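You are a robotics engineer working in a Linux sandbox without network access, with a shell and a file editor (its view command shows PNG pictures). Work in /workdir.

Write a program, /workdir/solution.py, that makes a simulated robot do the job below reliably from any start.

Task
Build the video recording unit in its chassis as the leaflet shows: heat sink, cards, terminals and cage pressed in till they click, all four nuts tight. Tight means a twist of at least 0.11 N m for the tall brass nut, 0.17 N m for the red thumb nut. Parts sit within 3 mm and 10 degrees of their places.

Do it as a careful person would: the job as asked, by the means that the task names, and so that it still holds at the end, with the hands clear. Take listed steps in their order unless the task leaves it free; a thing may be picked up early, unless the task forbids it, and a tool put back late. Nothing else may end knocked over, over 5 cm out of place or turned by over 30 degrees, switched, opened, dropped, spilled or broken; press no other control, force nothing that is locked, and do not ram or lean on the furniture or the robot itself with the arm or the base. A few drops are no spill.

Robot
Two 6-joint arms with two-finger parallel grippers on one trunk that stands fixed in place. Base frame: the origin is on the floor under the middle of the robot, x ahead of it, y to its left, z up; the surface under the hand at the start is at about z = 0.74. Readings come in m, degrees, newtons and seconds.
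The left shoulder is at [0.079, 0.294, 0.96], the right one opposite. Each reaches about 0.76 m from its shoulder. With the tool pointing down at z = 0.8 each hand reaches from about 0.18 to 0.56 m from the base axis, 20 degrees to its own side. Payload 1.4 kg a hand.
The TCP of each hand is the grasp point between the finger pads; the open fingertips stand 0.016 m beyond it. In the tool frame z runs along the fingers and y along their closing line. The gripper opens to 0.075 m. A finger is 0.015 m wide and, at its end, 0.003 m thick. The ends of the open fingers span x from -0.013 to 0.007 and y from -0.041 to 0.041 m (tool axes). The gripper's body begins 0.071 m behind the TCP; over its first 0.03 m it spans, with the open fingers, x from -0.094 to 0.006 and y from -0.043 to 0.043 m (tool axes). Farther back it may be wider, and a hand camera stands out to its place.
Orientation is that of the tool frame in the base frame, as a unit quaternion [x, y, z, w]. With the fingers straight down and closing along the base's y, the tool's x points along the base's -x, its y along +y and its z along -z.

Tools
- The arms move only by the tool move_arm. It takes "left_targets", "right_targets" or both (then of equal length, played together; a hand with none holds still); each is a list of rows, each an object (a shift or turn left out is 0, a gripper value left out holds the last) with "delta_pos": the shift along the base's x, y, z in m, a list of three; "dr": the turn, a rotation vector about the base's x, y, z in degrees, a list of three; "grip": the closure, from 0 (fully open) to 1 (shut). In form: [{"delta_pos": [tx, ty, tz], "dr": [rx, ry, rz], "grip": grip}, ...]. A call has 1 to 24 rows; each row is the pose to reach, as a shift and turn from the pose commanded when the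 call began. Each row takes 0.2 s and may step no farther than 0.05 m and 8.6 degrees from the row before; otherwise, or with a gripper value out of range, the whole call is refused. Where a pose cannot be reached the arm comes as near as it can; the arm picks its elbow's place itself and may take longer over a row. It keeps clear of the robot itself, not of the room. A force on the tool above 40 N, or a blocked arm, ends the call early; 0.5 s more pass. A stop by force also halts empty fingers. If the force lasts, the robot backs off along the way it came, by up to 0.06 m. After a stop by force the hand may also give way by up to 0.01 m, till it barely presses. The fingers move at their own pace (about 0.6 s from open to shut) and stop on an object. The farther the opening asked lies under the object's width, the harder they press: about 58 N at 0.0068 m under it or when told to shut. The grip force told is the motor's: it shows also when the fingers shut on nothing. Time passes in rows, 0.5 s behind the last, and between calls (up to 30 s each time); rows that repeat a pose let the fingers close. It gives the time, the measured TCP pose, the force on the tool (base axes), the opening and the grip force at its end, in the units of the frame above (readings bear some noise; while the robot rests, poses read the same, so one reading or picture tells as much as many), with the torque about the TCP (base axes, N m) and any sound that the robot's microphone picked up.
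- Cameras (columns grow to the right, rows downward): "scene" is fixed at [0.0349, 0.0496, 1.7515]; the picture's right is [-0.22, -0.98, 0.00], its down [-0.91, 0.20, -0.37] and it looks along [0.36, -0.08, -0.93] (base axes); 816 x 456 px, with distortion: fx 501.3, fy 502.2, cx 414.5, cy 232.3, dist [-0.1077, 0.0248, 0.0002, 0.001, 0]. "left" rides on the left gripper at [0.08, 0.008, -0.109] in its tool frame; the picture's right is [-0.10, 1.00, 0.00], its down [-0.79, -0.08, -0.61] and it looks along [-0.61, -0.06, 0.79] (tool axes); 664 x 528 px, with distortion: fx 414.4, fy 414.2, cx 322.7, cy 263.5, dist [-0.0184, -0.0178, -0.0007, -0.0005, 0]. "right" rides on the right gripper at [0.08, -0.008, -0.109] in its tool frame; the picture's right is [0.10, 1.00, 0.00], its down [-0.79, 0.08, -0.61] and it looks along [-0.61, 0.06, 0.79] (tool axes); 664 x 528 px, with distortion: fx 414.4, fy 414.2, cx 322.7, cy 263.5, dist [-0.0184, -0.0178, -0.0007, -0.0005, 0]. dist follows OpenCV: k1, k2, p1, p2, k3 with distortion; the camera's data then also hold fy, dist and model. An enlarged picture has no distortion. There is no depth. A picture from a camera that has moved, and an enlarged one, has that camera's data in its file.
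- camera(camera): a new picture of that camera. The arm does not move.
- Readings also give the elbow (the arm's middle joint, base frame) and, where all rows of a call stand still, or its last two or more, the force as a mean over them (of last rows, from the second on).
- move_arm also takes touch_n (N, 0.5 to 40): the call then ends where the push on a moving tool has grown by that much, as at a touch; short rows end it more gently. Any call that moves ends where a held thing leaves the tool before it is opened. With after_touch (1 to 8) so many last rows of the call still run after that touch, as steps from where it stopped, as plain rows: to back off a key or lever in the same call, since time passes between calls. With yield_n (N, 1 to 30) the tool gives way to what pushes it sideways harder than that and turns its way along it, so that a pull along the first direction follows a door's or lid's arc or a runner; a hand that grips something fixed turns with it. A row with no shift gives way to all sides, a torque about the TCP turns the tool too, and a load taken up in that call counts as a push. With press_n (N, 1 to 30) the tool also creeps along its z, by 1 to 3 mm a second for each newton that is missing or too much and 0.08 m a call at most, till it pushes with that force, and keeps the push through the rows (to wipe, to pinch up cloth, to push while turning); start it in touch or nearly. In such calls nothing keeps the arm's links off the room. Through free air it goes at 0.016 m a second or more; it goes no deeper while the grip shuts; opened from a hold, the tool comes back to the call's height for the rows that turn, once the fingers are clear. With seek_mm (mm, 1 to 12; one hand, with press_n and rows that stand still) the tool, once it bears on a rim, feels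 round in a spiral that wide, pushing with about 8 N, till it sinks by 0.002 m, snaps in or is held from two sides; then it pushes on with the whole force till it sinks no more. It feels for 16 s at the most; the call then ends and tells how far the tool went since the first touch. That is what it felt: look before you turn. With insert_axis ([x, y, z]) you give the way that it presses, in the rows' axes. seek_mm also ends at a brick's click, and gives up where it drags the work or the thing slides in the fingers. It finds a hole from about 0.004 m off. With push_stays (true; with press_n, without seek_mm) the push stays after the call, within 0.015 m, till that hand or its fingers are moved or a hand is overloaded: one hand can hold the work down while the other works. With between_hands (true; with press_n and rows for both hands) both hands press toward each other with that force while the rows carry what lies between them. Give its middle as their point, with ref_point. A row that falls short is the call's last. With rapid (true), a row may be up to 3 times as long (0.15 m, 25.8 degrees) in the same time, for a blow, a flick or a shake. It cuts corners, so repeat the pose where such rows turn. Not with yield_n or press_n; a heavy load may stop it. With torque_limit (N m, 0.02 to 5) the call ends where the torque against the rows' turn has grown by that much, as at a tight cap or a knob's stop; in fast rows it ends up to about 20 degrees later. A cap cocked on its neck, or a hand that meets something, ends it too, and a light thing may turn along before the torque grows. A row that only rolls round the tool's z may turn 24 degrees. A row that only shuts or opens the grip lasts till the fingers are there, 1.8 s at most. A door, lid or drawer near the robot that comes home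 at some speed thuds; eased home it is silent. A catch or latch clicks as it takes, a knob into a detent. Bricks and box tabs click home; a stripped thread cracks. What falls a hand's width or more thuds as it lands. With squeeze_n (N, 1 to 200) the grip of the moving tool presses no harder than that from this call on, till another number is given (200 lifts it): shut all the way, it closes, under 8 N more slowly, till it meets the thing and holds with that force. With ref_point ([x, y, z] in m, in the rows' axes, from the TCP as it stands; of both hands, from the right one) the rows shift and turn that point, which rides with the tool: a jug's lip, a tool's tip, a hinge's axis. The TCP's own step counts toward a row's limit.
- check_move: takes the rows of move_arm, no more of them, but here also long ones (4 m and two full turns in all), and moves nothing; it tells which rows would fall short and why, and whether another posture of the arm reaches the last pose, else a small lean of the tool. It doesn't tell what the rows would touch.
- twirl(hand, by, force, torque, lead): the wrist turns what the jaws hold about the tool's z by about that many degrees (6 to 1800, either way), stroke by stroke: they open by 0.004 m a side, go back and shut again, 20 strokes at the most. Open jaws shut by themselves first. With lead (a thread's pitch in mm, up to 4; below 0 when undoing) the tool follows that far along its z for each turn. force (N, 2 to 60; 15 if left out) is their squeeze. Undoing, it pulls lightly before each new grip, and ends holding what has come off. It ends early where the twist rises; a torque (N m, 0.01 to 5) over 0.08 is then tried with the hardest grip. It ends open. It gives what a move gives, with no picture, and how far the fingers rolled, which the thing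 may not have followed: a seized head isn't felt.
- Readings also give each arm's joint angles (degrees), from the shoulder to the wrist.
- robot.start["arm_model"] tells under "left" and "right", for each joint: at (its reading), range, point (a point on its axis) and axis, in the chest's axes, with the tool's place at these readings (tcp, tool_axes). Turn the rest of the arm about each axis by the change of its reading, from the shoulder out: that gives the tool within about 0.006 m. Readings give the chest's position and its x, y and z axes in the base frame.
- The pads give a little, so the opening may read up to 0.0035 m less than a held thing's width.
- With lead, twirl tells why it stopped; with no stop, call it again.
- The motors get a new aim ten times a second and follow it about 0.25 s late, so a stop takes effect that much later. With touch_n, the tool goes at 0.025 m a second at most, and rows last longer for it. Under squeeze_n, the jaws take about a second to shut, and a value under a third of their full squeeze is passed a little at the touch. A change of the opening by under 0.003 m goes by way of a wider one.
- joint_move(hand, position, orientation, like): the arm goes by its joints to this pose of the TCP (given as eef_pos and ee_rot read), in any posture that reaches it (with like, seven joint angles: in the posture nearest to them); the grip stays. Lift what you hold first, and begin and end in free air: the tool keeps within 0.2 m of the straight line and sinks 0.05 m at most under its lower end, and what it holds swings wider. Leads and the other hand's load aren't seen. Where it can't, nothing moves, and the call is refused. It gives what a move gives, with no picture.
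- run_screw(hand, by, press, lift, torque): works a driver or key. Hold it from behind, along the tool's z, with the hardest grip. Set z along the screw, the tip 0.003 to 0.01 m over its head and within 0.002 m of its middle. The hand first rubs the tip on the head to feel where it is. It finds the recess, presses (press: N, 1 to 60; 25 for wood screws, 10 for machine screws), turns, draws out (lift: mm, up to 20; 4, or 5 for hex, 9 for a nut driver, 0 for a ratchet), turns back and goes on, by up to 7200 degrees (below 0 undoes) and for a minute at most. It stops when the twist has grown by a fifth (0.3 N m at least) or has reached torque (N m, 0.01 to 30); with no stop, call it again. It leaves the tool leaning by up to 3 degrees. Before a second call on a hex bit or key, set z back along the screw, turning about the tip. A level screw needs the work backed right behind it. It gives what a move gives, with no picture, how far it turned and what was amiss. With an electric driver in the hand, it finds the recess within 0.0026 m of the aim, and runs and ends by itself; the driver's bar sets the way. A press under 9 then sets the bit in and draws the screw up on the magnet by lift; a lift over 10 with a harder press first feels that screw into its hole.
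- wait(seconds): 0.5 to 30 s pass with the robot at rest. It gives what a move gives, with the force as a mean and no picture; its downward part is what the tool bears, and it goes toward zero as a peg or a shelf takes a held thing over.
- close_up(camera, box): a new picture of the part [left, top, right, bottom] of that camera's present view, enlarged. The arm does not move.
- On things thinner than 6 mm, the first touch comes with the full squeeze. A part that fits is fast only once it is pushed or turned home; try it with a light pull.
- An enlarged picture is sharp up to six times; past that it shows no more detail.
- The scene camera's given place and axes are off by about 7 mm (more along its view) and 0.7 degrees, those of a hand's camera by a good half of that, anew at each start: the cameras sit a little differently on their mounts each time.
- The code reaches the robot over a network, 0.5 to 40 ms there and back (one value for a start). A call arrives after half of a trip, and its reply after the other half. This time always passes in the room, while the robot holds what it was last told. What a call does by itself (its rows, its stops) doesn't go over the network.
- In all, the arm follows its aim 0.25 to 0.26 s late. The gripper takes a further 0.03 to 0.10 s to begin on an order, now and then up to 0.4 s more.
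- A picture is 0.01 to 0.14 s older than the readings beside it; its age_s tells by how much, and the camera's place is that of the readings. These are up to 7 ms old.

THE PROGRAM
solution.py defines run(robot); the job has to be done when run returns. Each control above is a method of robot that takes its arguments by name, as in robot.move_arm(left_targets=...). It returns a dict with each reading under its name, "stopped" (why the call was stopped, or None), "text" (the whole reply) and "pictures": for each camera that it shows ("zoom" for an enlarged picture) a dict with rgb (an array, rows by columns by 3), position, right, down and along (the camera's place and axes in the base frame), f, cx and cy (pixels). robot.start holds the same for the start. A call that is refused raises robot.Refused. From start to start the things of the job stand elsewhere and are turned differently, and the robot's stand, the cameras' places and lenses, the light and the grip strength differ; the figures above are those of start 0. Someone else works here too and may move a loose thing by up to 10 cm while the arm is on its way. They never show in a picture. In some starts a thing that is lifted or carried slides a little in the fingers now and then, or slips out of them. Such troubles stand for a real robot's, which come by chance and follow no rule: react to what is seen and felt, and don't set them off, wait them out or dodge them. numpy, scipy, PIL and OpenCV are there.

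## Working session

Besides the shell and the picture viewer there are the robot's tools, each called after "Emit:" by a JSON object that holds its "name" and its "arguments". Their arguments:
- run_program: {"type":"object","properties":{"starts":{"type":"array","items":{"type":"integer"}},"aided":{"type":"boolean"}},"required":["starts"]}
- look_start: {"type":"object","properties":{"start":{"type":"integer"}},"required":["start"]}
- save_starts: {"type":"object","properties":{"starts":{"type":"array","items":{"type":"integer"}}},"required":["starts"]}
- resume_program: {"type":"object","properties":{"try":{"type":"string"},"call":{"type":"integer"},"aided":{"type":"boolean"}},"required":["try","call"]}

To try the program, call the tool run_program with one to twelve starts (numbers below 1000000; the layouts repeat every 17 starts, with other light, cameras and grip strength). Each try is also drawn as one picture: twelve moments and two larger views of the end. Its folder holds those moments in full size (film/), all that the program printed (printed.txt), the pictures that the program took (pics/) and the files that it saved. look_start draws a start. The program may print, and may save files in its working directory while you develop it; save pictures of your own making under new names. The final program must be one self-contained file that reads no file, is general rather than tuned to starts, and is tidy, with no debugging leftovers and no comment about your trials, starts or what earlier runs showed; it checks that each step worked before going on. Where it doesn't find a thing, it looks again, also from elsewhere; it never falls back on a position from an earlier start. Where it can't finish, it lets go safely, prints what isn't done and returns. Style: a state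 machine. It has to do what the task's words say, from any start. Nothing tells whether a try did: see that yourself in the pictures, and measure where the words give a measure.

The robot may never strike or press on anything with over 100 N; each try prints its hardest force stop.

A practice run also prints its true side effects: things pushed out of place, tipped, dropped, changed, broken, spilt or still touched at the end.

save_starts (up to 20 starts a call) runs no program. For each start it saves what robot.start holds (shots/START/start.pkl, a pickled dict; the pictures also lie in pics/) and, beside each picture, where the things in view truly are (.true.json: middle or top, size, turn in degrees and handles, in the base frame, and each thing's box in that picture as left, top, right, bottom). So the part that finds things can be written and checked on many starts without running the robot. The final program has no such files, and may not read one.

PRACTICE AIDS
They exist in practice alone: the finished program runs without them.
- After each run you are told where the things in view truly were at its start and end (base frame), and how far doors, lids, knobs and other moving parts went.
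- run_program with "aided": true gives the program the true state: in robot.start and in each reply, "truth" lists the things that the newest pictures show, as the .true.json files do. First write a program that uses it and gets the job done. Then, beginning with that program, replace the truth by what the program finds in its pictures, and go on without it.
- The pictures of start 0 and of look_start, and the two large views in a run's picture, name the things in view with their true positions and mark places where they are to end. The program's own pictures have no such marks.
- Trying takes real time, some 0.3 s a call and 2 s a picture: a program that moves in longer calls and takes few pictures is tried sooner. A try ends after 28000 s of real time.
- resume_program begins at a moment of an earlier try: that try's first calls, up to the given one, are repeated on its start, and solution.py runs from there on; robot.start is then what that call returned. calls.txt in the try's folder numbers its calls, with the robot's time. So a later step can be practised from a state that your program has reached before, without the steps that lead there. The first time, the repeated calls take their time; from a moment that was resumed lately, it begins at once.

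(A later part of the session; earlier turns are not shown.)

```bash
cd /workdir && cat src/j_bench.py
```

```text
# ------------------------------------------------------------------------------------------- what lies where

# For each kind of part: how many there are, the colours that give it away and the least area (mm^2) of each.
SIGNS = {"lid": (1, {"black": 6000}), "board": (1, {"pcb": 1500}), "cage": (1, {"teal": 1500}),
         "disk": (2, {"label": 2000}), "filter": (1, {"blue": 100}), "memory card": (1, {"blue": 150}),
         "power card": (1, {"red": 40, "yellow": 40}), "fan": (1, {"black": 200}), "heat sink": (1, {"steel": 150}),
         "coin cell": (1, {"steel": 50}), "terminal": (2, {"green": 60}), "brass nut": (2, {"brass": 60}),
         "red nut": (2, {"red": 100})}
KEPT_IN = {"disk a": "disk", "disk b": "disk", "filter": "filter", "memory card": "memory card", "coin cell": "coin cell"}
FIELD_CELL = 2.5
FIELD = np.stack(np.meshgrid(np.arange(-315, 150, FIELD_CELL), np.arange(-365, 430, FIELD_CELL), [0], indexing="ij"), -1)[:, :, 0]
CELLS_SEARCHED = FIELD[4::6, 4::6].reshape(-1, 3)
FOG = Model([box((-330, 140), (-380, 430), (0, 92), "fog")])
OFF_TABLE = Model([box((-900, TABLE_FRONT - 3), (-900, 900), (TABLE_Z - 2, TABLE_Z), "floor")])


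class Thing:
    """A part, its pose in the world (in the tool's frame while it is held) and the eye that found it there.
    A part that is aloft may lie on other things, so that it takes two pictures to tell its height."""

    def __init__(self, kind, T, eye=None, aloft=False):
        self.kind, self.T, self.eye, self.aloft = kind, T, eye, aloft
        self.seated = self.located = False

    @property
    def model(self):
        return MODELS[self.kind]

    @property
    def middle(self):
        return apply(self.T, self.model.middle)


def silhouettes(view, covers):
    """The pixels that these models take up."""
    mask = np.zeros(view.size[::-1], np.uint8)
    for model, T in covers:
        local = inv(view.T) @ T
        for solid in model.solids:
            q = apply(local, solid.corners)
            front, behind = q[q[:, 2] > 15], q[q[:, 2] <= 15]
            if len(front):
                a, b = np.repeat(front, len(behind), 0), np.tile(behind, (len(front), 1))
                q = np.vstack([front, a + (b - a) * (a[:, 2:] - 15) / (a[:, 2:] - b[:, 2:])])
                cv2.fillConvexPoly(mask, cv2.convexHull((view.centre + view.f * q[:, :2] / q[:, 2:]).astype(np.int32)), 1)
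    return cv2.dilate(mask, np.ones((7, 7))) > 0


def on_field(view, image, z):
    """A picture's values at the cells of the field, taken at that height; 0 outside the picture."""
    return cv2.remap(np.float32(image), np.float32(view.pixels(FIELD + z * Z)), None, cv2.INTER_LINEAR)


def leads(kind, view, odds, free, base=0.0, apart=1.7):
    """The places where the colours of a kind of part show, the likeliest first, so many of its radii apart."""
    model = MODELS[kind]
    z = base + min(model.high[2] / 2, 8 if model.radius < 60 else 40)
    size = int(1.3 * model.radius / FIELD_CELL) | 1
    strength = np.min([cv2.boxFilter(on_field(view, np.clip(2.5 * odds[..., COLOURS.index(colour)] - 0.75, 0, 1) * free, z),
                                     -1, (size, size), normalize=False) * FIELD_CELL ** 2 / area
                       for colour, area in SIGNS[kind][1].items()], 0)
    strength = cv2.blur(strength, (size // 2 | 1,) * 2)
    places = []
    while strength.max() > 1 and len(places) < 150:
        place = FIELD[np.unravel_index(strength.argmax(), strength.shape)]
        places.append(place + z * Z)
        strength[np.linalg.norm(FIELD - place, axis=2) < apart * model.radius] = 0
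    return places


def around(place, radius):
    return place + radius * np.vstack([np.eye(3), -np.eye(3)])


def overlap(a, b):
    """Whether one part, as the eye that found it saw it, lies mostly within the outline of another."""
    return a.eye is not None and b.model.hides(apply(inv(b.T), a.eye), apply(inv(b.T) @ a.T, a.model.skin), 4).mean() > 0.7


class Bench:
    """The parts that are known to lie on the table or to sit in the unit."""

    def __init__(self, kit):
        self.place_trunk(kit, kit)
        self.things = [Thing(kind, pose((*HOLDERS[holder][0], 0))) for holder, kind in KEPT_IN.items()]
        self.looks, self.misses = [], []

    def place_trunk(self, *kits):
        """Goes by the mean of what the two arms take for the kit's pose."""
        self.trunk, self.cache = inv(blend(*kits, 0.5)), {}

    def loose(self, kind):
        return [thing for thing in self.things if thing.kind == kind and not thing.seated]

    def missing(self, kind):
        return SIGNS[kind][0] - sum(thing.kind == kind for thing in self.things)

    def forget(self, thing):
        """A part is gone from its place, so what earlier pictures covered counts no more."""
        self.things, self.looks = [other for other in self.things if other is not thing], []

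    def remembered(self, name, things, make):
        key = [(thing.kind, thing.T.tobytes()) for thing in things]
        if self.cache.get(name, [None])[0] != key:
            self.cache.pop(name, None)
            self.cache[name] = key, make([(thing.model, thing.T) for thing in things])
        return self.cache[name][1]

    def relief(self, but=None):
        return self.remembered(("relief", but is None), [thing for thing in self.things if thing is not but],
                               lambda models: Relief([*models, (TRUNK, self.trunk)]))

    def fog(self):
        """The relief to keep to while parts may lie anywhere."""
        return self.remembered("fog", [thing for thing in self.things if thing.seated],
                               lambda models: Relief([*models, (FOG, HERE), (TRUNK, self.trunk)]))

    def unit(self):
        """The mat and the chassis with what has been built in."""
        def joined(models):
            return Model(KIT.solids + [solid.moved(T) for model, T in models for solid in model.solids],
                         [apply(T, mark) for model, T in models for mark in model.marks], 2.0)

        return self.remembered("unit", [thing for thing in self.things if thing.seated], joined)

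    def covers(self, eye, place, radius, but=None):
        """The pieces of things that may stand between the eye and a ball."""
        covers = []
        for model, T in [(CHASSIS, HERE), (FIXTURES, HERE), (TRUNK_SEEN, self.trunk)] + [
                (thing.model, thing.T) for thing in self.things if thing is not but]:
            middles, way = apply(T, model.balls[0]) - eye, place - eye
            share = np.clip(middles @ way / (way @ way), 0, 1)
            near = np.linalg.norm(middles - np.outer(share, way), axis=1) < model.balls[1] + radius * share + 3
            if near.any():
                covers.append((Model([solid for solid, keep in zip(model.solids, near) if keep], halo=0.4), T))
        return covers

    def look(self, arm, points=None):
        """A picture, enlarged to some points if any are given, with its pose corrected by the fixed things in sight."""
        view = arm.picture()
        views = [view] if points is None else [view, arm.picture(points)]
        score = register(arm, views, [(thing.model, thing.T) for thing in self.things if not thing.seated], self.unit())
        if score and len(arm.whites) < 5:
            plain = ~silhouettes(view, [*arm.cover(), (FIXTURES, HERE), *self.solid_things()])
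            plain = (on_field(view, plain, 0) > 0.99) & (ground(FIELD) == 0)
            if plain.sum() > 1500:
                arm.whites.append(np.median(shades(on_field(view, view.rgb, 0)[plain]), 0))
        return views[-1], score

    def solid_things(self):
        return [(CHASSIS, HERE), (SURROUNDINGS, HERE), (TRUNK_SEEN, self.trunk)] + [(thing.model, thing.T) for thing in self.things]

    def base(self, place, radius, but=None):
        """The height of what a part at this place would lie on, if that is not the mat or the table."""
        heights = self.relief(but).height(ring(place, 0.5 * radius))
        return float(np.median(heights)) if np.median(heights) > 2 else TABLE_Z

    def identify(self, arm, view, kind, place, known=None, base=TABLE_Z):
        """The best fit of a part near a place."""
        model = MODELS[kind]
        covers = arm.cover() + self.covers(view.T[:3, 3], place, 1.5 * model.radius, known)
        if known and known.located:
            found = confirmed(model, view, known.T, covers, arm.white)
        else:
            found = recognise(kind, view, place, covers, arm.white, known and known.T, base)
        snap(f"{kind} {found.score:.2f} c{found.colour:.2f} s{found.shown:.2f}", view, [(model, found.T)], covers)  #d
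        return found

    def triangulate(self, thing, views, whites):
        """The best fit of a part to two pictures from different sides, at whatever height it lies."""
        model, starts = thing.model, [thing.T]
        covers = [self.covers(view.T[:3, 3], thing.middle, 1.5 * model.radius, thing) for view in views]
        for k, view in enumerate(views):
            T = recognise(thing.kind, view, thing.middle, covers[k], whites[k], None, self.base(thing.middle, model.radius, thing)).T
            way = unit(apply(T, model.middle) - view.T[:3, 3])
            poses = [shifted(T, d * way) for d in np.arange(-21, 22, 1.5)]
            starts += [T for _, T in slide(model, views[1 - k], poses, 1.2, 0.6, covers[1 - k])[:1]]
        fits = [fit(model, views, T, trust(8, 10), blurs_for(model), covers[0] + covers[1]) for T in starts]
        best = max(fits, key=lambda found: found.score + 0.03 * (found is fits[0]))
        for k, view in enumerate(views):  #d
            snap(f"two views {best.score:.2f}", view, [(model, best.T)], covers[k])  #d
        return max((judged(model, copy.copy(best), *each) for each in zip(views, covers, whites)), key=lambda found: found.colour)

    def rummage(self, arm, view, kind, near):
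        """Seeks a lost part on top of the unit, the holders and the other parts. Tells whether it was found."""
        radius = MODELS[kind].radius
        alike = [thing for thing in self.things if thing.kind == kind]
        taken = silhouettes(view, [*arm.cover(), (OFF_TABLE, HERE), (SURROUNDINGS, HERE), (TRUNK_SEEN, self.trunk)]
                            + [(thing.model, thing.T) for thing in alike])
        level = max(self.base(near, 60), 0)
        places = leads(kind, view, colour_odds(view.smooth(), arm.white), ~taken, level, 1.0)
        for place in sorted(places, key=lambda place: np.linalg.norm((place - near)[:2]))[:24]:
            if in_picture(arm, arm.T[None], around(place, 0.5 * radius)).mean() > 0.6:
                base = self.base(place, radius)
                found = self.identify(arm, arm.picture(around(place, 1.5 * radius + 6)), kind, place, base=base)
                thing = Thing(kind, found.T, view.T[:3, 3], True)
                debug(f"  rummage {kind} at {place.round()}: {found.score:.2f} c{found.colour:.2f} s{found.shown:.2f}")  #d
                if convincing(found) and not self.refuted(thing) and not any(overlap(thing, other) for other in alike):
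                    self.things.append(thing)
                    return True
        return False

    def buried(self, thing, T):
        """Whether a part at T would lie largely inside other things or the ground."""
        points = apply(T, thing.model.skin)
        return (points[:, 2] < self.relief(thing).height(points) - 2.5).mean() > 0.27

    def refuted(self, thing):
        """Whether such a part cannot lie there, or a closer look has shown twice that it does not."""
        missed = sum(kind == thing.kind and np.linalg.norm(place - thing.middle) < 10 for kind, place in self.misses)
        return missed > 1 or thing.model.radius < 50 and self.buried(thing, thing.T)

    def examine(self, arm, view):
        """Follows up the leads to missing parts in a picture, and notes what the picture has covered."""
        odds, zooms, open_leads = colour_odds(view.smooth(), arm.white), [], []
        taken = silhouettes(view, [*arm.cover(), (OFF_TABLE, HERE), *self.solid_things()])
        for kind in SIGNS:
            radius = MODELS[kind].radius
            for place in leads(kind, view, odds, ~taken)[:self.missing(kind) + 1] if self.missing(kind) > 0 else ():
                if self.missing(kind) == 0 or np.linalg.norm(place - view.T[:3, 3]) > 480 + radius:
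                    continue
                if not in_picture(arm, arm.T[None], around(place, 0.5 * radius)).mean() > 0.6:
                    open_leads.append(place)
                    continue
                if not any(np.linalg.norm(place - spot) < 0.4 * size and 1 <= size / radius < 1.6 for spot, size, _ in zooms[-1:]):
                    zooms.append((place, radius, arm.picture(around(place, 1.5 * radius + 6))))
                found = self.identify(arm, zooms[-1][2], kind, place)
                debug(f"  lead {kind} at {place.round()}: {found.score:.2f} c{found.colour:.2f} s{found.shown:.2f}")  #d
                if convincing(found) and self.admit(Thing(kind, found.T, view.T[:3, 3])):
                    taken |= silhouettes(view, [(MODELS[kind], found.T)])
                elif found.score > 0.5 and found.colour > 0.3:
                    open_leads.append(place)
        seen = self.in_sight(arm, arm.T[None])[0].astype(float)
        for place in open_leads:
            seen[np.linalg.norm(CELLS_SEARCHED - place, axis=1) < 25] = -1
        self.looks.append((view.T[:3, 3], seen))

    def admit(self, thing):
        """Takes a newly found part in, unless it is only a piece of a larger one."""
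        if self.refuted(thing) or any(overlap(thing, other) for other in self.things if other.model.radius >= thing.model.radius):
            return False
        self.things = [other for other in self.things if other.seated or other.model.radius > thing.model.radius
                       or not overlap(other, thing)] + [thing]
        return True

    def in_sight(self, arm, poses):
        """For each tool pose: which cells the hand's camera sees from near and from above."""
        eyes, cells = (poses @ arm.mount)[:, :3, 3], CELLS_SEARCHED + 6 * Z
        way = eyes[:, None] - cells
        distance = np.linalg.norm(way, axis=2)
        seen = in_picture(arm, poses, cells) & (distance < 470) & (way[..., 2] > 0.62 * distance)
        relief = self.relief()
        for eye, row in zip(eyes, seen):
            row[row] = relief.shows(eye, cells[row])
        return seen

    def best_vantage(self, arm, interest, rng):
        """The tool pose that shows most of the interesting cells from a new side, and how much that is."""
        interest = interest * (self.relief().height(CELLS_SEARCHED) < 16) + 1e-9
        for _, seen in self.looks:
            interest = interest * np.choose((seen + 1).astype(int), (2, 1, 0.12))
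        interest = np.minimum(interest, 6)
        targets = CELLS_SEARCHED[rng.choice(len(interest), 700, p=interest / interest.sum())]
        poses = vantages(arm, targets, (240, 400), rng, 48)[:110]
        poses = poses[self.fog().room(poses, arm.shell()) > TRANSIT_ROOM]
        poses = poses[apply(inv(self.trunk), (poses @ arm.mount)[:, :3, 3])[:, 0] > 170]
        if not len(poses):
            return None, 0.0
        worth = self.in_sight(arm, poses) * interest
        eyes = (poses @ arm.mount)[:, :3, 3]
        for eye, seen in self.looks:
            alike = np.exp(-np.linalg.norm(eyes - eye, axis=1) ** 2 / 110 ** 2)
            worth *= 1 - 0.9 * np.outer(alike, seen != 0)
        gain = worth.sum(1) / (1 + np.abs(arm.readings(poses) - arm.q).max(1) / 300)
        return poses[gain.argmax()], gain.max()

    def side_vantage(self, arm, place, radius, eyes, rng):
        """The tool pose that best shows a place from another side than the eyes did, and how good it is."""
        for farthest, slant in ((270, 45), (330, 55), (400, 64)):
            poses = vantages(arm, np.tile(place, (700, 1)), (180 + radius, farthest + 1.5 * radius), rng, slant)[:120]
            poses = poses[self.fog().room(poses, arm.shell()) > TRANSIT_ROOM]
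            if len(poses) > 20:
                break
        if not len(poses):
            return None, 0.0
        points, relief = around(place, 0.7 * radius), self.relief()
        worth = in_picture(arm, poses, points).mean(1) ** 2 * 270 / farthest
        for k, eye in enumerate((poses @ arm.mount)[:, :3, 3]):
            worth[k] *= (0.1 + relief.shows(eye, points + 0.3 * radius * Z).mean()) * unit(eye - place)[2]
            worth[k] *= min([angle(eye - place, other - place) for other in eyes] + [45])
        return poses[worth.argmax()], worth.max()
```

```bash
cd /workdir && cat dev/log.sh; dev/log.sh 029_start79 100 430 | cut -c1-200 | head -150
```

```text
#!/bin/bash
# log.sh RUN [from] [to] [extra grep -v pattern]
grep -v -e lead -e register -e settle -e search -e sighting -e "  direct" -e slow -e "down: miss" -e "${4:-@@@}" /workdir/runs/$1/debug.txt | awk -v a=${2:-0} -v b=${3:-99999} '$1>=a && $1<=b' | sed -e 's/  */ /g' -e 's/\[ /[/g' -e 's/ \]/]/g' | cut -c1-${W:-230}
 100 140.5 true [29.0, -7.2, 41.0] yaw 2.0 tilt 10 [28.0, 53.0]
 100 140.5 true [-83.0, -137.2, 11.0] yaw -2.0 tilt 0 [0.0, 22.0]
 100 140.5 held 0.79/0.79 e23/25 from anchor [0.4 0. -0.1 0. 4.6 0.] 
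 104 143.1 true [30.0, -4.2, 40.0] yaw 2.0 tilt 1 [29.0, 51.0]
 104 143.1 true [-83.0, -137.2, 11.0] yaw -2.0 tilt 0 [0.0, 22.0]
 104 143.1 held 0.87/0.89 e26/22 from anchor [0.2 -0. 0.5 0. -5.6 0.] 
 106 147.1 lowered to 3.5: [-2.7 -1. 2.8 -0.2 0.3 -0.] 
 109 149.9 push 2: off [-2.9 -1.5 -5.4] turn [0.1 0.5 -0.1] F [0.9 -0.6 2.] w 14.5 
 111 149.9 true [26.0, -10.2, 23.0] yaw 2.0 tilt 11 [11.0, 36.0]
 111 149.9 true [-83.0, -137.2, 11.0] yaw -2.0 tilt 0 [0.0, 22.0]
 111 149.9 held 0.79/0.79 e27/27 from anchor [0.4 0. -0.1 0. 4.5 0.] 
 111 149.9 seen at [-4.4 -7.3 0.9 -10. 2.4 0.]
 120 158.0 true [26.0, -13.2, 23.0] yaw 3.0 tilt 0 [12.0, 34.0]
 120 158.0 true [-83.0, -137.2, 11.0] yaw -2.0 tilt 0 [0.0, 22.0]
 120 158.0 seated 0.08 c-0.40 s1.00 n145 off [-0.3 0.3 3.6 -1.8 0.7 0.]
 125 168.0 true [27.0, -13.2, 23.0] yaw 3.0 tilt 0 [12.0, 34.0]
 125 168.0 true [-83.0, -137.2, 11.0] yaw -2.0 tilt 0 [0.0, 22.0]
 128 173.4 true [27.0, -13.2, 23.0] yaw 3.0 tilt 0 [12.0, 34.0]
 128 173.4 true [-83.0, -137.2, 11.0] yaw -2.0 tilt 0 [0.0, 22.0]
 128 173.4 located 0.85 c0.79 s1.00 at [26.2 -12.6 11.1] up [-0. -0. 1.]
 128 173.4 plan 2.6 left w16 lean 30>30 onto seat [26. -13. 22.] > [30. -5. 12.]
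 132 181.1 true [27.0, -13.2, 23.0] yaw 3.0 tilt 0 [12.0, 34.0]
 132 181.1 true [-83.0, -137.2, 11.0] yaw -2.0 tilt 0 [0.0, 22.0]
 132 181.1 seen 0.88 c0.46 s1.00 moved 0.2 0.6
 144 195.6 at grip: miss [23.5 -2.8 4.1] 6.1 force [3. 0.8 1.4]
 144 195.6 TROUBLE in grip: the fingers did not get round the part
 155 212.1 true [-11.0, -25.2, 23.0] yaw -89.0 tilt 88 [11.0, 34.0]
 155 212.1 true [-83.0, -137.2, 11.0] yaw -2.0 tilt 0 [0.0, 22.0]
 159 216.9 true [-11.0, -25.2, 23.0] yaw -89.0 tilt 88 [11.0, 34.0]
 159 216.9 true [-83.0, -137.2, 11.0] yaw -2.0 tilt 0 [0.0, 22.0]
 159 216.9 located 0.52 c-0.21 s0.29 at [25.3 -6.9 21.8] up [-0.06 0.11 -0.99]
 159 216.9 plan 12.9 left w16 lean 48>48 onto seat [-83. -137. 11.] > [30. -5. 12.]
 162 224.4 true [-11.0, -25.2, 23.0] yaw -89.0 tilt 88 [11.0, 34.0]
 162 224.4 true [-83.0, -137.2, 11.0] yaw -2.0 tilt 0 [0.0, 22.0]
 162 224.4 seen 0.85 c0.87 s0.98 moved 0.9 0.1
 164 227.9 TROUBLE in grip: something is in the hand's way
 172 239.2 true [-11.0, -25.2, 23.0] yaw -89.0 tilt 88 [11.0, 34.0]
 172 239.2 true [-83.0, -137.2, 11.0] yaw -2.0 tilt 0 [0.0, 22.0]
 176 244.6 true [-11.0, -25.2, 23.0] yaw -89.0 tilt 88 [11.0, 34.0]
 176 244.6 true [-83.0, -137.2, 11.0] yaw -2.0 tilt 0 [0.0, 22.0]
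 176 244.6 located 0.84 c0.88 s1.00 at [-83.1 -137.1 0.3] up [0. -0. 1.]
 176 244.6 plan 12.3 left w16 lean 48>48 onto seat [-83. -137. 11.] > [30. -5. 12.]
 179 250.7 true [-11.0, -25.2, 23.0] yaw -89.0 tilt 88 [11.0, 34.0]
 179 250.7 true [-83.0, -137.2, 11.0] yaw -2.0 tilt 0 [0.0, 22.0]
 179 250.7 seen 0.83 c0.88 s0.65 moved 0.6 0.5
 183 256.7 at grip: miss [0. 0.2 0.2] 0.5 force [-0.9 0.2 0.1]
 184 257.6 closed: width 14.4 of 16.0 squeeze 51.2 miss [-0.9 0.7 -0.4]
 190 263.9 true [-11.0, -25.2, 23.0] yaw -89.0 tilt 88 [11.0, 34.0]
 190 263.9 true [31.0, -4.2, 46.0] yaw -7.0 tilt 1 [35.0, 57.0]
 190 263.9 held 0.88/0.88 e34/34 from anchor [0. 0. 0.2 -0.1 -0.5 0.1] 
 192 267.9 lowered to 3.5: [1.4 -1.7 12.4 -0.4 -0.4 -0.] 
 194 269.6 push 2: off [1.5 -0.9 8.5] turn [-0.4 -0.5 0.] F [-0.7 0. 4.2] w 14.4 
 196 269.6 true [-11.0, -26.2, 23.0] yaw -89.0 tilt 88 [11.0, 35.0]
 196 269.6 true [31.0, -6.2, 36.0] yaw -7.0 tilt 1 [25.0, 48.0]
 196 269.6 held 0.87/0.87 e31/33 from anchor [0. -0. 0.2 -0. -0.6 0.] 
 196 269.6 seen at [0.3 -1.9 12.6 -0.8 -0.2 0.]
 199 277.4 wiggle: off [-2.4 -0.4 -4.3] turn [0.3 0.3 0.2] 
 200 278.1 push 2: off [-0.9 -0.2 -0.5] turn [0.2 0.2 0.1] F [-1.7 0.4 2.2] w 14.4 
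 202 278.1 true [-10.0, -23.2, 18.0] yaw -100.0 tilt 86 [9.0, 28.0]
 202 278.1 true [29.0, -5.2, 27.0] yaw -7.0 tilt 0 [16.0, 38.0]
 202 278.1 held 0.91/0.91 e31/31 from anchor [0.1 -0.1 0.2 0.1 -1. -0.] 
 202 278.1 seen at [0.5 -0.5 3.4 0.2 -0. -0.]
 209 283.9 true [-10.0, -23.2, 18.0] yaw -100.0 tilt 86 [9.0, 28.0]
 209 283.9 true [29.0, -5.2, 27.0] yaw -8.0 tilt 0 [16.0, 38.0]
 209 283.9 seated 0.85 c0.63 s0.91 n240 off [0.2 -0. 3.8 0.1 0.2 -0.]
 209 283.9 stroke left 60.0 lean 42
 213 287.3 true [-10.0, -23.2, 18.0] yaw -100.0 tilt 86 [9.0, 28.0]
 213 287.3 true [29.0, -5.2, 27.0] yaw -8.0 tilt 0 [16.0, 38.0]
 217 292.0 at grip: miss [0.5 0.8 -1.3] 0.1 force [-1.5 0. 1.]
 228 304.1 first twists [0.04 0.07 0.03 0.06 0.03 0.1 0.11 0.03] w 14.8 sq 51.1
 230 310.3 stroke 60 twist 0.12 off [1.5 2.4 0.7 0.1 -0. 0.8] sq 51.9 
 232 316.6 stroke 120 twist -0.00 off [0.9 1.3 0.7 0.2 -0. 0.6] sq 50.9 
 234 322.9 stroke 180 twist -0.03 off [1. 1.8 0.4 0.2 -0.1 0.7] sq 51.0 
 236 329.1 stroke 240 twist -0.02 off [0.7 1.5 0.8 0.2 -0.1 0.4] sq 51.1 
 238 335.4 stroke 300 twist -0.01 off [0.8 1.3 0.1 0.2 -0. 0.5] sq 50.8 
 240 341.8 stroke 360 twist -0.01 off [0.9 1.8 1.1 0.3 -0. 0.7] sq 50.5 
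 242 348.1 stroke 420 twist -0.05 off [0.7 1.2 1. 0. -0.1 0.3] sq 51.0 
 244 354.5 stroke 480 twist -0.02 off [1. 1.8 0.5 0.3 -0. 0.7] sq 50.7 
 246 360.8 stroke 540 twist 0.02 off [0.7 1.3 0.6 -0. -0.3 0.6] sq 50.9 
 248 366.9 stroke 600 twist -0.00 off [0.7 1.5 1. 0.1 -0.1 0.7] sq 51.2 
 250 373.1 stroke 660 twist 0.03 off [0.8 1.3 0.7 0. -0.2 0.5] sq 50.6 
 252 379.4 stroke 720 twist 0.05 off [0.7 1.7 0.4 0.2 -0.1 0.7] sq 50.8 
 254 385.7 stroke 780 twist -0.00 off [0.7 1.6 0.4 0.1 0. 0.5] sq 50.9 
 256 392.0 stroke 840 twist -0.00 off [0.6 1.6 0.4 0. -0.3 0.8] sq 51.0 
 258 398.2 stroke 900 twist 0.02 off [0.5 1.8 -0.3 0.1 -0.1 0.9] sq 51.1 
 260 404.5 stroke 960 twist 0.00 off [0.4 0.9 -0.1 0.1 -0.1 0.9] sq 51.0 
 262 410.6 stroke 1020 twist -0.02 off [0.3 1. 0.5 0.3 0. 0.8] sq 51.2 
 264 416.8 stroke 1080 twist 0.00 off [0.6 1.6 -0.2 -0.1 -0.1 0.9] sq 51.1 
 266 423.1 stroke 1140 twist -0.03 off [0.4 0.3 1.4 0. -0.2 0.5] sq 51.3 
 268 429.3 stroke 1200 twist 0.08 off [0.6 1.5 -0.2 0.2 -0.1 0.8] sq 50.9 
 270 435.6 stroke 1260 twist 0.02 off [1. 1.7 0.1 0. -0.1 0.8] sq 51.3 
 272 441.9 stroke 1320 twist -0.00 off [1.1 1.8 -0.4 0.1 -0.1 0.9] sq 50.3 
 274 448.2 stroke 1380 twist -0.00 off [0.7 0.9 -0.2 0.1 0. 0.8] sq 50.7 
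 276 454.5 stroke 1440 twist 0.04 off [0.8 1. 0.4 0.1 -0.2 1.1] sq 51.1 
 278 460.7 stroke 1500 twist -0.02 off [0.8 1.2 0.7 0. -0.2 0.5] sq 50.9 
 280 467.3 stroke 1560 twist 0.03 off [0.8 1.1 0.8 0.2 -0. 0.6] sq 50.8 
 282 473.7 stroke 1620 twist 0.01 off [0.8 1.7 0.2 0.3 -0. 0.7] sq 51.0 
 284 480.0 stroke 1680 twist -0.04 off [0.7 1.2 0.2 0.1 -0.1 0.9] sq 51.0 
 286 486.1 stroke 1740 twist -0.02 off [0.7 1.5 0.7 0. -0. 0.9] sq 50.8 
 288 492.4 stroke 1800 twist 0.02 off [0.9 1.4 1. -0. -0.2 0.9] sq 51.0 
 290 498.5 stroke 1860 twist -0.01 off [0.8 1.3 0.1 0.2 -0.1 0.8] sq 50.7 
 292 504.7 stroke 1920 twist 0.02 off [0.6 1.3 -0.1 0.2 0.1 0.8] sq 51.4 
 301 516.0 test 1980 twists [0.01 -0.09 0.01 0.03 0.01 -0.01 0.05 0.05] sq 51.0 
 303 522.2 stroke 2040 twist 0.01 off [0.7 0.9 0.9 -0.1 -0.1 0.6] sq 50.8 
 305 528.5 stroke 2100 twist -0.01 off [0.3 1.6 -0.2 0.3 0. 0.8] sq 51.3 
 307 534.7 stroke 2160 twist 0.10 off [0.3 2.1 0.9 0.4 0.5 1.7] sq 51.2 
 309 541.0 stroke 2220 twist 0.03 off [-0.4 5.7 0.5 0.7 0.9 1.3] sq 51.0 
 318 552.3 test 2280 twists [0.23 0.18 0.07 0.25 0.2 0.14 0.06 0.09] sq 51.3 
 325 562.1 !! move_arm stopped in row 2 (left hand): the held thing left the tool; the commanded pose is now the measured one
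 326 563.1 test 2340 twists [0.22 0.13 0.06 0.18 0.04 -0.06] sq 35.0 
 333 568.6 true [-10.0, -23.2, 18.0] yaw -100.0 tilt 86 [8.0, 28.0]
 333 568.6 true [29.0, -6.2, 23.0] yaw -70.0 tilt 0 [12.0, 34.0]
 333 568.6 seated 0.84 c0.85 s0.86 n215 off [0.1 -0. -0. 0.2 0.1 -0.]
 333 568.6 == brass nut [-24. 75. 11.6]
 372 631.7 rummage brass nut at [-92. 208. 8.]: 0.48 c0.10 s1.00
 373 631.7 rummage brass nut at [-105. 202. 8.]: 0.57 c0.30 s1.00
 374 631.7 rummage brass nut at [-118. 208. 8.]: 0.41 c0.23 s1.00
 394 665.9 rummage brass nut at [-115. 192. 8.]: 0.30 c0.56 s1.00
 395 665.9 rummage brass nut at [-118. 208. 8.]: 0.45 c0.16 s0.98
 396 665.9 rummage brass nut at [-105. 202. 8.]: 0.42 c0.23 s1.00
 397 665.9 rummage brass nut at [-95. 192. 8.]: 0.53 c-0.34 s1.00
 398 665.9 rummage brass nut at [-92. 208. 8.]: 0.40 c0.20 s1.00
 407 679.8 rummage brass nut at [-2. -12. 8.]: 0.49 c0.40 s0.13
 420 709.3 GIVE UP brass nut
 422 711.5 == coin cell [-6. -5. 11.6]
 422 711.5 plan 1.6 left w3 lean 0>18 onto seat [-170. 78. 10.] > [-3. -5. 12.]
 426 720.1 true [-171.0, 77.8, 10.0] yaw -90.0 tilt 8 [-1.0, 21.0]
 426 720.1 seen 0.90 c0.65 s1.00 moved 0.3 0.2
 430 725.2 at grip: miss [0.6 0.5 0.5] 0.3 force [0.3 0. 0.8]
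```

```bash
cd /workdir && awk '$1>=90 && $1<=166' runs/029_start79/debug.txt | grep -v " true " | sed -e 's/  */ /g' | cut -c1-200
```

```text
 90 129.4 at grip: miss [ 0.4 0.5 -0. ] 0.4 force [ 0.6 0.1 -0.2]
 91 130.3 closed: width 14.5 of 16.0 squeeze 51.4 miss [0.4 0.4 0.3]
 93 132.6 settle [-1.1 0.3 0.4] 0.2
 97 139.2 register 0.81 n741 shift 1.2 miss [ 0.2 0.3 0.3 0.2 0.4 -0.1] 
 97 139.2 held 0.86/0.89 e23/19 from anchor [ 0.1 0. 0.5 0. -5.4 0. ] 
 98 140.5 settle [-0.6 -2. 0.4] 0.6
 100 140.5 register 0.82 n714 shift 1.2 miss [-0.5 -1.2 0. 0.2 0.4 -0.2] 
 100 140.5 held 0.79/0.79 e23/25 from anchor [ 0.4 0. -0.1 0. 4.6 0. ] 
 102 143.1 settle [0.6 0.8 0. ] 0.4
 104 143.1 register 0.79 n722 shift 1.1 miss [0.4 1.1 0.2 0.1 0.1 0.1] 
 104 143.1 held 0.87/0.89 e26/22 from anchor [ 0.2 -0. 0.5 0. -5.6 0. ] 
 106 147.1 lowered to 3.5: [-2.7 -1. 2.8 -0.2 0.3 -0. ] 
 109 149.9 push 2: off [-2.9 -1.5 -5.4] turn [ 0.1 0.5 -0.1] F [ 0.9 -0.6 2. ] w 14.5 
 111 149.9 register 0.82 n650 shift 1.1 miss [-0.4 -0.8 0.5 0. 0.3 -0.2] 
 111 149.9 held 0.79/0.79 e27/27 from anchor [ 0.4 0. -0.1 0. 4.5 0. ] 
 111 149.9 seen at [ -4.4 -7.3 0.9 -10. 2.4 0. ]
 116 155.8 settle [-1.3 0.5 0.8] 0.0
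 120 158.0 register 0.76 n613 shift 1.1 miss [-1.2 0.4 0.7 0.2 0.2 -0.4] 
 120 158.0 seated 0.08 c-0.40 s1.00 n145 off [-0.3 0.3 3.6 -1.8 0.7 0. ]
 120 158.0 search left gains [42, 28] missing []
 125 168.0 register 0.73 n688 shift 1.2 miss [ 0.2 3.1 -0.1 -0.2 0.2 0.2] 
 125 168.0 search left gains [31, 25] missing []
 128 173.4 register 0.66 n957 shift 1.1 miss [-0.5 -0.2 0.1 -0.1 0.3 -0.4] 
 128 173.4 located 0.85 c0.79 s1.00 at [ 26.2 -12.6 11.1] up [-0. -0. 1.]
 128 173.4 direct 2.6; pick [np.float64(1.3), np.float64(4.9)] seat [np.float64(1.9), np.float64(4.6)]
 128 173.4 plan 2.6 left w16 lean 30>30 onto seat [ 26. -13. 22.] > [30. -5. 12.]
 132 181.1 register 0.82 n557 shift 1.1 miss [-0.4 -0.4 0.9 0.1 0.2 -0.1] 
 132 181.1 seen 0.88 c0.46 s1.00 moved 0.2 0.6
 134 183.6 settle [-14.4 1.4 -8. ] 3.7
 136 185.9 settle [-12.6 1.7 -7. ] 3.2
 138 188.0 settle [-12.3 1.3 -5.9] 3.0
 144 195.6 at grip: miss [23.5 -2.8 4.1] 6.1 force [3. 0.8 1.4]
 144 195.6 TROUBLE in grip: the fingers did not get round the part
 146 197.9 settle [ 6.9 -2.2 13.1] 1.7
 148 200.0 settle [12.1 -1.8 3.8] 3.3
 150 202.3 search left gains [42, 27] missing []
 155 212.1 register 0.47 n642 shift 1.1 miss [12.4 1.4 -3.4 -0. 3.9 1.5] ODD
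 155 212.1 search left gains [28, 20] missing []
 159 216.9 register 0.44 n883 shift 1.1 miss [-0.3 2.6 -1.6 -0.6 -0.3 0.2] 
 159 216.9 located 0.52 c-0.21 s0.29 at [25.3 -6.9 21.8] up [-0.06 0.11 -0.99]
 159 216.9 direct 12.9; pick [np.float64(8.4), np.float64(5.6)] seat [np.float64(1.8), np.float64(4.6)]
 159 216.9 plan 12.9 left w16 lean 48>48 onto seat [ -83. -137. 11.] > [30. -5. 12.]
 162 224.4 register 0.62 n212 shift 1.3 miss [-0.9 0.4 0.9 -0. -0.1 -0. ] 
 162 224.4 seen 0.85 c0.87 s0.98 moved 0.9 0.1
 164 227.9 TROUBLE in grip: something is in the hand's way
 166 230.4 settle [17.9 -2.3 6.3] 4.9
```

```bash
cd /workdir && cat src/f_arm.py src/g_motion.py
```

```text
# --------------------------------------------------------------------------------------------------------- arm

STIFFNESS = np.radians([80.0, 80, 80, 10, 10, 10]) * 1000
FRICTION = np.array([0.15, 0.46, 0.27, 0.22, 0.18, 0.22])
SCATTER = np.array([0.12, 0.2, 0.4, 0.35, 0.17, 0.17])
ROW_SHIFT, ROW_TURN, ROWS, HARDEST = 47.0, 8.2, 24, 200

# What is learnt of an arm: joint offsets, how three joints bend, the kit's shift and turn, the tool's shift and turn.
USUAL_BEND = (0.6, 0.0, 0.85)
ERROR_SPREAD = np.array([1, 1.5, 1.5, 3, 3, 4, 0.5, 0.4, 0.5, 15, 15, 8, 0.6, 0.6, 1, 0.7, 0.7, 0.7, 0.3, 0.3, 0.3])
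KIT_NEAR = np.array([535.0, 0.0, 750.0])
UNEXPLAINED = np.diag(np.r_[0.7, 0.7, 0.7, 0.18, 0.18, 0.18] ** 2)


def difference(A, B):
    """The shift of the origin and the turn that lead from pose B to pose A."""
    return np.r_[A[:3, 3] - B[:3, 3], spin_of(A[:3, :3] @ B[:3, :3].T)]


def displaced(T, step):
    """The pose that differs from T by that much."""
    return pose(T[:3, 3] + step[:3], spin(step[3:]) @ T[:3, :3])


class Trouble(Exception):
    """A step did not go as planned."""


class Calibration:
    """Where the tool truly is in the world for given joint readings, learnt from sightings of the kit."""

    def __init__(self, side, kit):
        self.side, self.sightings = side, []
        self.guess = np.r_[np.zeros(6), USUAL_BEND, kit[:3, 3] - KIT_NEAR, spin_of(kit), np.zeros(6)]
        self.errors, self.spread = self.guess, np.diag(ERROR_SPREAD ** 2)

    @staticmethod
    def frames(errors):
        return pose(KIT_NEAR + errors[9:12], spin(errors[12:15])), pose(errors[15:18], spin(errors[18:21]))

    @staticmethod
    def bend(q, errors):
        lever = np.sin(np.radians(np.cumsum(q[..., 1:4], -1)))
        extra = np.zeros(np.shape(q)) + errors[:6]
        extra[..., 1:4] += errors[6:9] * (lever - (0.5, 0.9, 0.3))
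        return extra

    def tool(self, q, errors=None):
        errors = self.errors if errors is None else errors
        kit, tip = self.frames(errors)
        return inv(kit) @ chain(self.side, q + self.bend(q, errors))[0] @ tip

    def readings(self, T):
        """The joint readings at which the tool is at these world poses."""
        kit, tip = self.frames(self.errors)
        true = joints(self.side, kit @ T @ inv(tip))
        q = true - self.bend(true - self.errors[:6], self.errors)
        q[..., 2] = np.where(true[..., 2] < STRAIGHTEST + 1, np.minimum(true[..., 2], q[..., 2]), q[..., 2])
        return q

    def rates(self, q):
        here = self.tool(q)
        return np.array([difference(self.tool(q, self.errors + d), here) for d in 0.1 * np.eye(len(self.errors))]).T / 0.1

    def doubt(self, q):
        """The covariance of the tool's pose."""
        J = self.rates(q)
        return J @ self.spread @ J.T + UNEXPLAINED

    def learn(self, q, T, info):
        """Takes in a sighting of the tool at T. One that disagrees with all the others counts for little."""
        noise = 4 * np.linalg.inv(info + trust(100, 30)) + UNEXPLAINED
        self.sightings = self.sightings[:12] + self.sightings[12:][-45:] + [[q, T, noise, None]]
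        for _ in range(4 if len(self.sightings) < 6 else 1):
            for sighting in self.sightings:
                if len(self.sightings) < 6 or sighting[3] is None:
                    sighting[3] = self.rates(sighting[0])
            misses = np.array([difference(T, self.tool(q)) for q, T, _, _ in self.sightings])
            noises, J = (np.array([sighting[k] for sighting in self.sightings]) for k in (2, 3))
            for again in range(4):
                JW = J.transpose(0, 2, 1) @ np.linalg.inv(noises)
                self.spread = np.linalg.inv(np.diag(ERROR_SPREAD ** -2) + (JW @ J).sum(0))
                step = self.spread @ ((self.guess - self.errors) / ERROR_SPREAD ** 2 + np.einsum("kij,kj->i", JW, misses))
                rest = (misses - J @ step)[..., None]
                odd = (rest * np.linalg.solve(noises - J @ self.spread @ J.transpose(0, 2, 1), rest)).sum((1, 2))
                if len(odd) < 4 or odd.max() < 35:
                    break
                noises[odd.argmax()] *= 30
            self.errors = self.errors + step


class Arm:
    """One arm. aim is the pose last commanded and read the pose last read, both in the base frame.
    The aim is reckoned so that the tool comes to it with its load; sag is what the load takes."""

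    def __init__(self, robot, side, kit):
        self.robot, self.side = robot, side
        self.calibration = Calibration(side, kit)
        self.local = HERE
        self.note(robot.start)
        self.aim = self.read
        self.told_mount = inv(self.read) @ View(robot.start["pictures"][side]).told
        self.mount = self.told_mount
        self.opening, self.load, self.anchor = WIDEST, None, None
        self.heard, self.whites, self.wary = "", [], 0.0
        self.sag, self.slipped = np.zeros(6), False

    def call(self, control, **arguments):
        reply = getattr(self.robot, control)(**arguments)
        self.heard += str(reply.get("heard") or "")
        return reply

    def note(self, reply):
        def value(name):
            return np.asarray(reply[f"{self.side}_{name}"], float)

        self.read = pose(1000 * value("eef_pos"), Rotation.from_quat(value("ee_rot")).as_matrix())
        self.q, self.width = joints(self.side, self.read), 1000 * float(value("width"))
        self.force, self.moment, self.squeeze = value("force"), value("moment"), float(value("gripper_force"))

    def steady(self):
        """Reads the pose anew till two readings agree."""
        for _ in range(3):
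            before = self.read
            self.note(self.call("wait", seconds=0.5))
            if gap(before, self.read)[0] < 1.5:
                break
            debug("UNSTEADY", self.side, (self.q - joints(self.side, before)).round(1), difference(self.read, before).round(1))  #d

    @property
    def T(self):
        """The tool's pose in the world."""
        return self.local @ self.calibration.tool(self.q)

    @property
    def kit(self):
        """The world's pose in the base frame."""
        return Calibration.frames(self.calibration.errors)[0]

    @property
    def known(self):
        return len(self.calibration.sightings) >= 3 and len(self.whites) > 0

    @property
    def white(self):
        """The shades in which the hand's camera shows the mat."""
        return np.median(self.whites, 0)

    def readings(self, T):
        return self.calibration.readings(inv(self.local) @ T)

    def reach(self, poses):
        """The leeway that the joints and the trunk leave at these world poses; negative where the arm cannot go."""
        q = self.readings(poses)
        spare = leeway(q)
        some = spare > 0
        if some.any():
            spare[some] = np.minimum(spare[some], 2 * (trunk_room(self.side, q[some]) - self.wary) - 2.5)
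        return spare

    def shell(self):
        """The hand with what it holds."""
        hand = hand_shell(self.side, self.width)
        if self.load is None:
            return hand
        return np.vstack([hand, shell_of(apply(self.load.T, self.load.model.skin), 0)])

    def cover(self):
        """What hides things from the hand's camera."""
        T = self.T
        return [(hand_cover(round(self.width * 2) / 2), T)] + ([(self.load.model, T @ self.load.T)] if self.load else [])

    def send(self, aims, openings=None, checked=True, **options):
        """Plays the aims as rows, each with its opening of the fingers. Tells whether they all ran.
        If checked, a surprising reading at their end is taken again."""
        openings = np.clip(np.broadcast_to(self.opening if openings is None else openings, len(aims)), 0, WIDEST)
        self.opening, lag = float(openings[-1]), difference(self.read, self.aim)
        for k in range(0, len(aims), ROWS):
            steps = [difference(T, self.aim) for T in aims[k:k + ROWS]]
            rows = [{"delta_pos": (s[:3] / 1000).tolist(), "dr": s[3:].tolist(), "grip": float(1 - opening / WIDEST)}
                    for s, opening in zip(steps, openings[k:])]
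            reply = self.call("move_arm", **{self.side + "_targets": rows}, **options)
            self.note(reply)
            self.wary = min(self.wary + 3 * ("robot's body" in reply["text"]), 9)
            trace(self, aims[k:k + ROWS])  #d
            self.aim, self.slipped = aims[k:k + ROWS][-1], "left the tool" in reply["text"]
            if reply["stopped"] or "out of reach" in reply["text"]:
                self.steady()
                self.aim, self.sag = self.read, self.sag * (not reply["stopped"])
                return False
        if checked and np.linalg.norm((difference(self.read, self.aim) - lag)[:3]) > 5:
            self.steady()
        return True

    def follow(self, legs):
        """Moves the aim straight in joint space through the postures of each leg, easing in and out of the legs."""
        aims, start = [], joints(self.side, self.aim)
        for leg in legs:
            corners = np.vstack([start, leg])
            fine = np.vstack([corners[:1]] + [np.linspace(a, b, 7)[1:] for a, b in zip(corners, corners[1:])])
            poses = [chain(self.side, q)[0] for q in fine]
            run = np.cumsum([0] + [max(d / ROW_SHIFT, a / ROW_TURN, 1e-6) for d, a in map(gap, poses, poses[1:])])
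            size = run[-1] * 1.03
            count = int(np.ceil(size + min(size, 2) / 2))
            speeds = np.minimum(np.minimum(np.arange(count), np.arange(count)[::-1]) / 2 + 0.5, 1)
            marks = run[-1] * np.cumsum(speeds) / speeds.sum()
            aims += [chain(self.side, q)[0] for q in np.array([np.interp(marks, run, column) for column in fine.T]).T]
            start = corners[-1]
        return self.send(aims + aims[-1:])

    def posture(self, T, force=(0, 0, 0), point=(0, 0, 0)):
        """The joint aims that hold the tool at T while a point of it pushes with a force (N)."""
        q = bent(self.readings(T), STRAIGHTEST)
        J = jacobian(self.side, q, apply(chain(self.side, q)[0], point))
        return q + np.degrees(J[:3]).T @ force / STIFFNESS

    def rows(self, postures, lead=1.0):
        """The aims that lead through joint aims, each joint led by that share of its friction."""
        postures, aims = np.array(postures), [self.aim]
        earlier = np.vstack([np.tile(self.q, (4, 1)), postures])[:len(postures)]
        for q in postures + lead * FRICTION * np.tanh((postures - earlier) / SCATTER):
            last, goal = aims[-1], chain(self.side, q)[0]
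            count = int(max(np.divide(gap(last, goal), (ROW_SHIFT, ROW_TURN)))) + 1
            aims += [blend(last, goal, (k + 1) / count) for k in range(count)]
        return aims[1:]

    def steer(self, postures, lead=1.0, rest=1, checked=True):
        """Plays joint aims and then rests for some rows. Tells whether they all ran."""
        aims = self.rows(postures, lead)
        return self.send(aims + aims[-1:] * rest, checked=checked)

    def glide(self, goals, step=6.0, point=(0, 0, 0), force=(0, 0, 0)):
        """Moves a point of the tool straight from pose to pose, by about step mm a row."""
        postures = []
        for start, goal in zip([self.T, *goals], goals):
            count = int(max(np.divide(gap(start, goal, point), (step, step)))) + 1
            postures += [self.posture(blend(start, goal, (k + 1) / count, point), force, point) for k in range(count)]
        if not self.steer(postures):
            raise Trouble("the arm was stopped")

    def miss(self, T, point=(0, 0, 0)):
        return apply(T, point) - apply(self.T, point)

    def learn_aim(self, T):
        """In free air, what the tool misses of a pose beyond its scatter is owed to the load or to a stop."""
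        q = bent(self.readings(T), STRAIGHTEST)
        share = 0.95 - 0.85 * np.exp(-np.sum(((q - self.q) / SCATTER) ** 2) / 40)
        miss = share * difference(self.read, chain(self.side, q)[0])
        self.aim, self.sag = displaced(self.aim, miss), self.sag + miss * (self.load is not None)

    def unload(self):
        self.aim, self.sag, self.load = displaced(self.aim, -self.sag), np.zeros(6), None

    def settle(self, T, within=(1.5, 1.5, 2.5), tries=3, point=(0, 0, 0)):
        """Glides to a pose in free air, again till it is there."""
        for _ in range(tries):
            before = self.miss(T, point)[2]
            self.glide([T], 8.0, point)
            if max(before, self.miss(T, point)[2]) < -20:
                raise Trouble("something is in the hand's way")
            self.learn_aim(T)
            debug(f"   settle {self.miss(T, point).round(1)} {gap(T, self.T)[1]:.1f}")  #d
            if (np.abs(self.miss(T, point)) < within).all() and gap(T, self.T)[1] < 1.0:
                break

    def open(self, opening):
        self.send([self.aim], opening, squeeze_n=HARDEST)

    def close(self, force=HARDEST):
        self.send([self.aim], 0, squeeze_n=force)

    def frame_round(self, points, least=110):
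        """The corners of the part of the camera's view that shows some world points."""
        q = apply(inv(self.T @ self.mount), points)
        pixels = HAND_CENTRE + HAND_FOCUS * q[:, :2] / np.maximum(q[:, 2:], 1)
        half = HAND_SIZE / 2 * np.clip((np.ptp(pixels, axis=0) / HAND_SIZE).max(), least / HAND_SIZE[0], 1)
        middle = np.clip((pixels.min(0) + pixels.max(0)) / 2, half, HAND_SIZE - half)
        return np.r_[middle - half, middle + half].round().astype(int).tolist()

    def picture(self, points=None):
        """A picture of the hand's camera at rest, enlarged to these world points if any are given."""
        for _ in range(3):
            if points is None:
                view = View(self.call("camera", camera=self.side)["pictures"][self.side])
            else:
                view = View(self.call("close_up", camera=self.side, box=self.frame_round(points))["pictures"]["zoom"])
            if gap(view.told, self.read @ self.told_mount)[0] < 1.3:
                break
            debug("MOVED", self.side, difference(view.told, self.read @ self.told_mount).round(1))  #d
            self.steady()
        view.T = self.T @ self.mount
        return view

# ------------------------------------------------------------------------------------------------------ motion

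PARK = np.array([45.0, -5, 95, 75, 0, 0])
TRANSIT_ROOM, LEEWAY, SMALL_PARTS_TOP = 11.0, 2.5, 40.0


def raised(arm, q, height, leaning):
    """The posture that holds the tool so much higher, or as near to that as the joints allow.
    If leaning is asked for, the tool leans rather than leaves the vertical line."""
    if height <= 0:
        return q
    T, margin = shifted(arm.local @ arm.calibration.tool(q), height * Z), LEEWAY + np.linalg.norm(arm.sag[:3]) / 5
    T = within_reach(arm, T, foot_of(arm, T)) if leaning else T
    return np.clip(bent(arm.readings(T), STRETCHED), JOINT_LOW + margin, JOINT_HIGH - margin)


def passage(arm, relief, shell, a, b, floor):
    """The least room that the hand has on the straight way between two postures, also over a level floor."""
    count = int(np.abs((b - a) * (1, 1, 0.7, 0.5, 0.4, 0.3)).sum() / 1.6) + 2
    trunk = trunk_room(arm.side, np.linspace(a, b, count))
    if trunk.min() < min(arm.wary + 2, trunk[0] - 0.5, trunk[-1] - 0.5):
        return -np.inf
    poses = np.array([arm.local @ arm.calibration.tool(q) for q in np.linspace(a, b, count)])
    return min(relief.room(poses, shell).min(), (poses[:, 2, :3] @ shell[:, :3].T + poses[:, 2, 3:]).min() - floor)


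def route(arm, relief, goal):
    """Postures that lead to the goal: up, across and down, as low as there is room."""
    shell, ends = arm.shell(), (arm.q, goal)
    poses = np.array([arm.local @ arm.calibration.tool(q) for q in ends])
    tight = np.minimum(relief.room(poses, shell), 2) - 2.5
    floor = SMALL_PARTS_TOP if np.linalg.norm(poses[0, :2, 3] - poses[1, :2, 3]) > 70 else -np.inf
    inner = [np.r_[q[0] * share + PARK[0] * SIDES[arm.side] * (1 - share), PARK[1:4], q[4:] * share]
             for share in (1, 0.6) for q in [(arm.q + goal) / 2]]
    levels = (-np.inf, 50, 75, 100, 125, 150, 175, 210, 250)
    for middle, leaning, level in itertools.product([None] + inner, (False, True), levels):
        up, down = ([raised(arm, q, h, leaning) for h in np.linspace(0, lift, 2 + int(lift // 60))] if lift > 0 else [q]
                    for q, lift in zip(ends, np.maximum(level - poses[:, 2, 3], 0)))
        across = [up[-1], down[-1]] if middle is None else [up[-1], middle, down[-1]]
        legs = [(across, TRANSIT_ROOM, floor), (up, tight[0], -np.inf), (down, tight[1], -np.inf)]
        if all(passage(arm, relief, shell, a, b, low) >= least for leg, least, low in legs for a, b in zip(leg, leg[1:])):
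            return [leg for leg in (up[1:], across[1:], down[-2::-1]) if leg]
    raise Trouble("no free way for the arm")


def travel(arm, relief, goal):
    """Takes the arm to a posture or a world pose."""
    goal = goal if goal.ndim == 1 else bent(arm.readings(goal), STRAIGHTEST)
    if np.abs(goal - arm.q).max() > 0.8 and not arm.follow(route(arm, relief, goal)):
        raise Trouble("the arm was stopped on its way")


def vantages(arm, targets, distances, rng, slant=45):
    """Tool poses that the arm can take and from which its camera sees a target just past the fingertips."""
    count = len(targets)
    sight = arm.mount[:3, :3] @ unit([0, -0.22, 1])
    facing = np.degrees(np.arctan2(*(targets[:, :2] + KIT_NEAR[:2] - SHOULDER[:2] * (1, SIDES[arm.side])).T[::-1]))
    R = (Rotation.from_rotvec(np.outer(facing + rng.uniform(-120, 120, count), Z), degrees=True)
         * Rotation.from_rotvec(np.outer(angle(sight, Z) - rng.uniform(0, slant, count), Y), degrees=True)
         * Rotation.from_matrix(DOWN)
         * Rotation.from_rotvec(np.outer(rng.uniform(-50, 50, count), sight), degrees=True)).as_matrix()
    poses = np.tile(HERE, (count, 1, 1))
    poses[:, :3, :3] = R
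    poses[:, :3, 3] = targets - R @ arm.mount[:3, 3] - rng.uniform(*distances, (count, 1)) * (R @ sight)
    return poses[arm.reach(poses) > 2 * LEEWAY]


@functools.lru_cache(16)
def open_sky(side, width):
    """Which directions (every fourth pixel) the hand leaves free for its camera, with a margin."""
    eye = at(80, 8 * SIDES[side], -109)
    R = spin(5.7 * SIDES[side] * Z) @ spin(-37.6 * Y) @ spin(90 * Z)
    pixels = np.stack(np.meshgrid(*(np.arange(2, n, 4) for n in HAND_SIZE)), -1)
    rays = np.dstack([(pixels - HAND_CENTRE) / HAND_FOCUS, np.ones(pixels.shape[:2])]) @ R.T
    return ~hand_cover(width).hides(eye, eye + 300 * rays.reshape(-1, 3), 3.0).reshape(pixels.shape[:2])


def in_picture(arm, poses, points):
    """For each tool pose and each point: whether the hand's camera sees it past the fingers."""
    camera = poses @ arm.told_mount
    q = (points - camera[:, None, :3, 3]) @ camera[:, :3, :3]
    pixels = HAND_CENTRE + HAND_FOCUS * q[..., :2] / np.maximum(q[..., 2:], 1)
    inside = ((pixels > 20) & (pixels < HAND_SIZE - 20)).all(-1)
    u, v = np.moveaxis(np.clip(pixels, 0, HAND_SIZE - 1).astype(int) // 4, -1, 0)
    return inside & open_sky(arm.side, round(arm.width))[v, u]
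```

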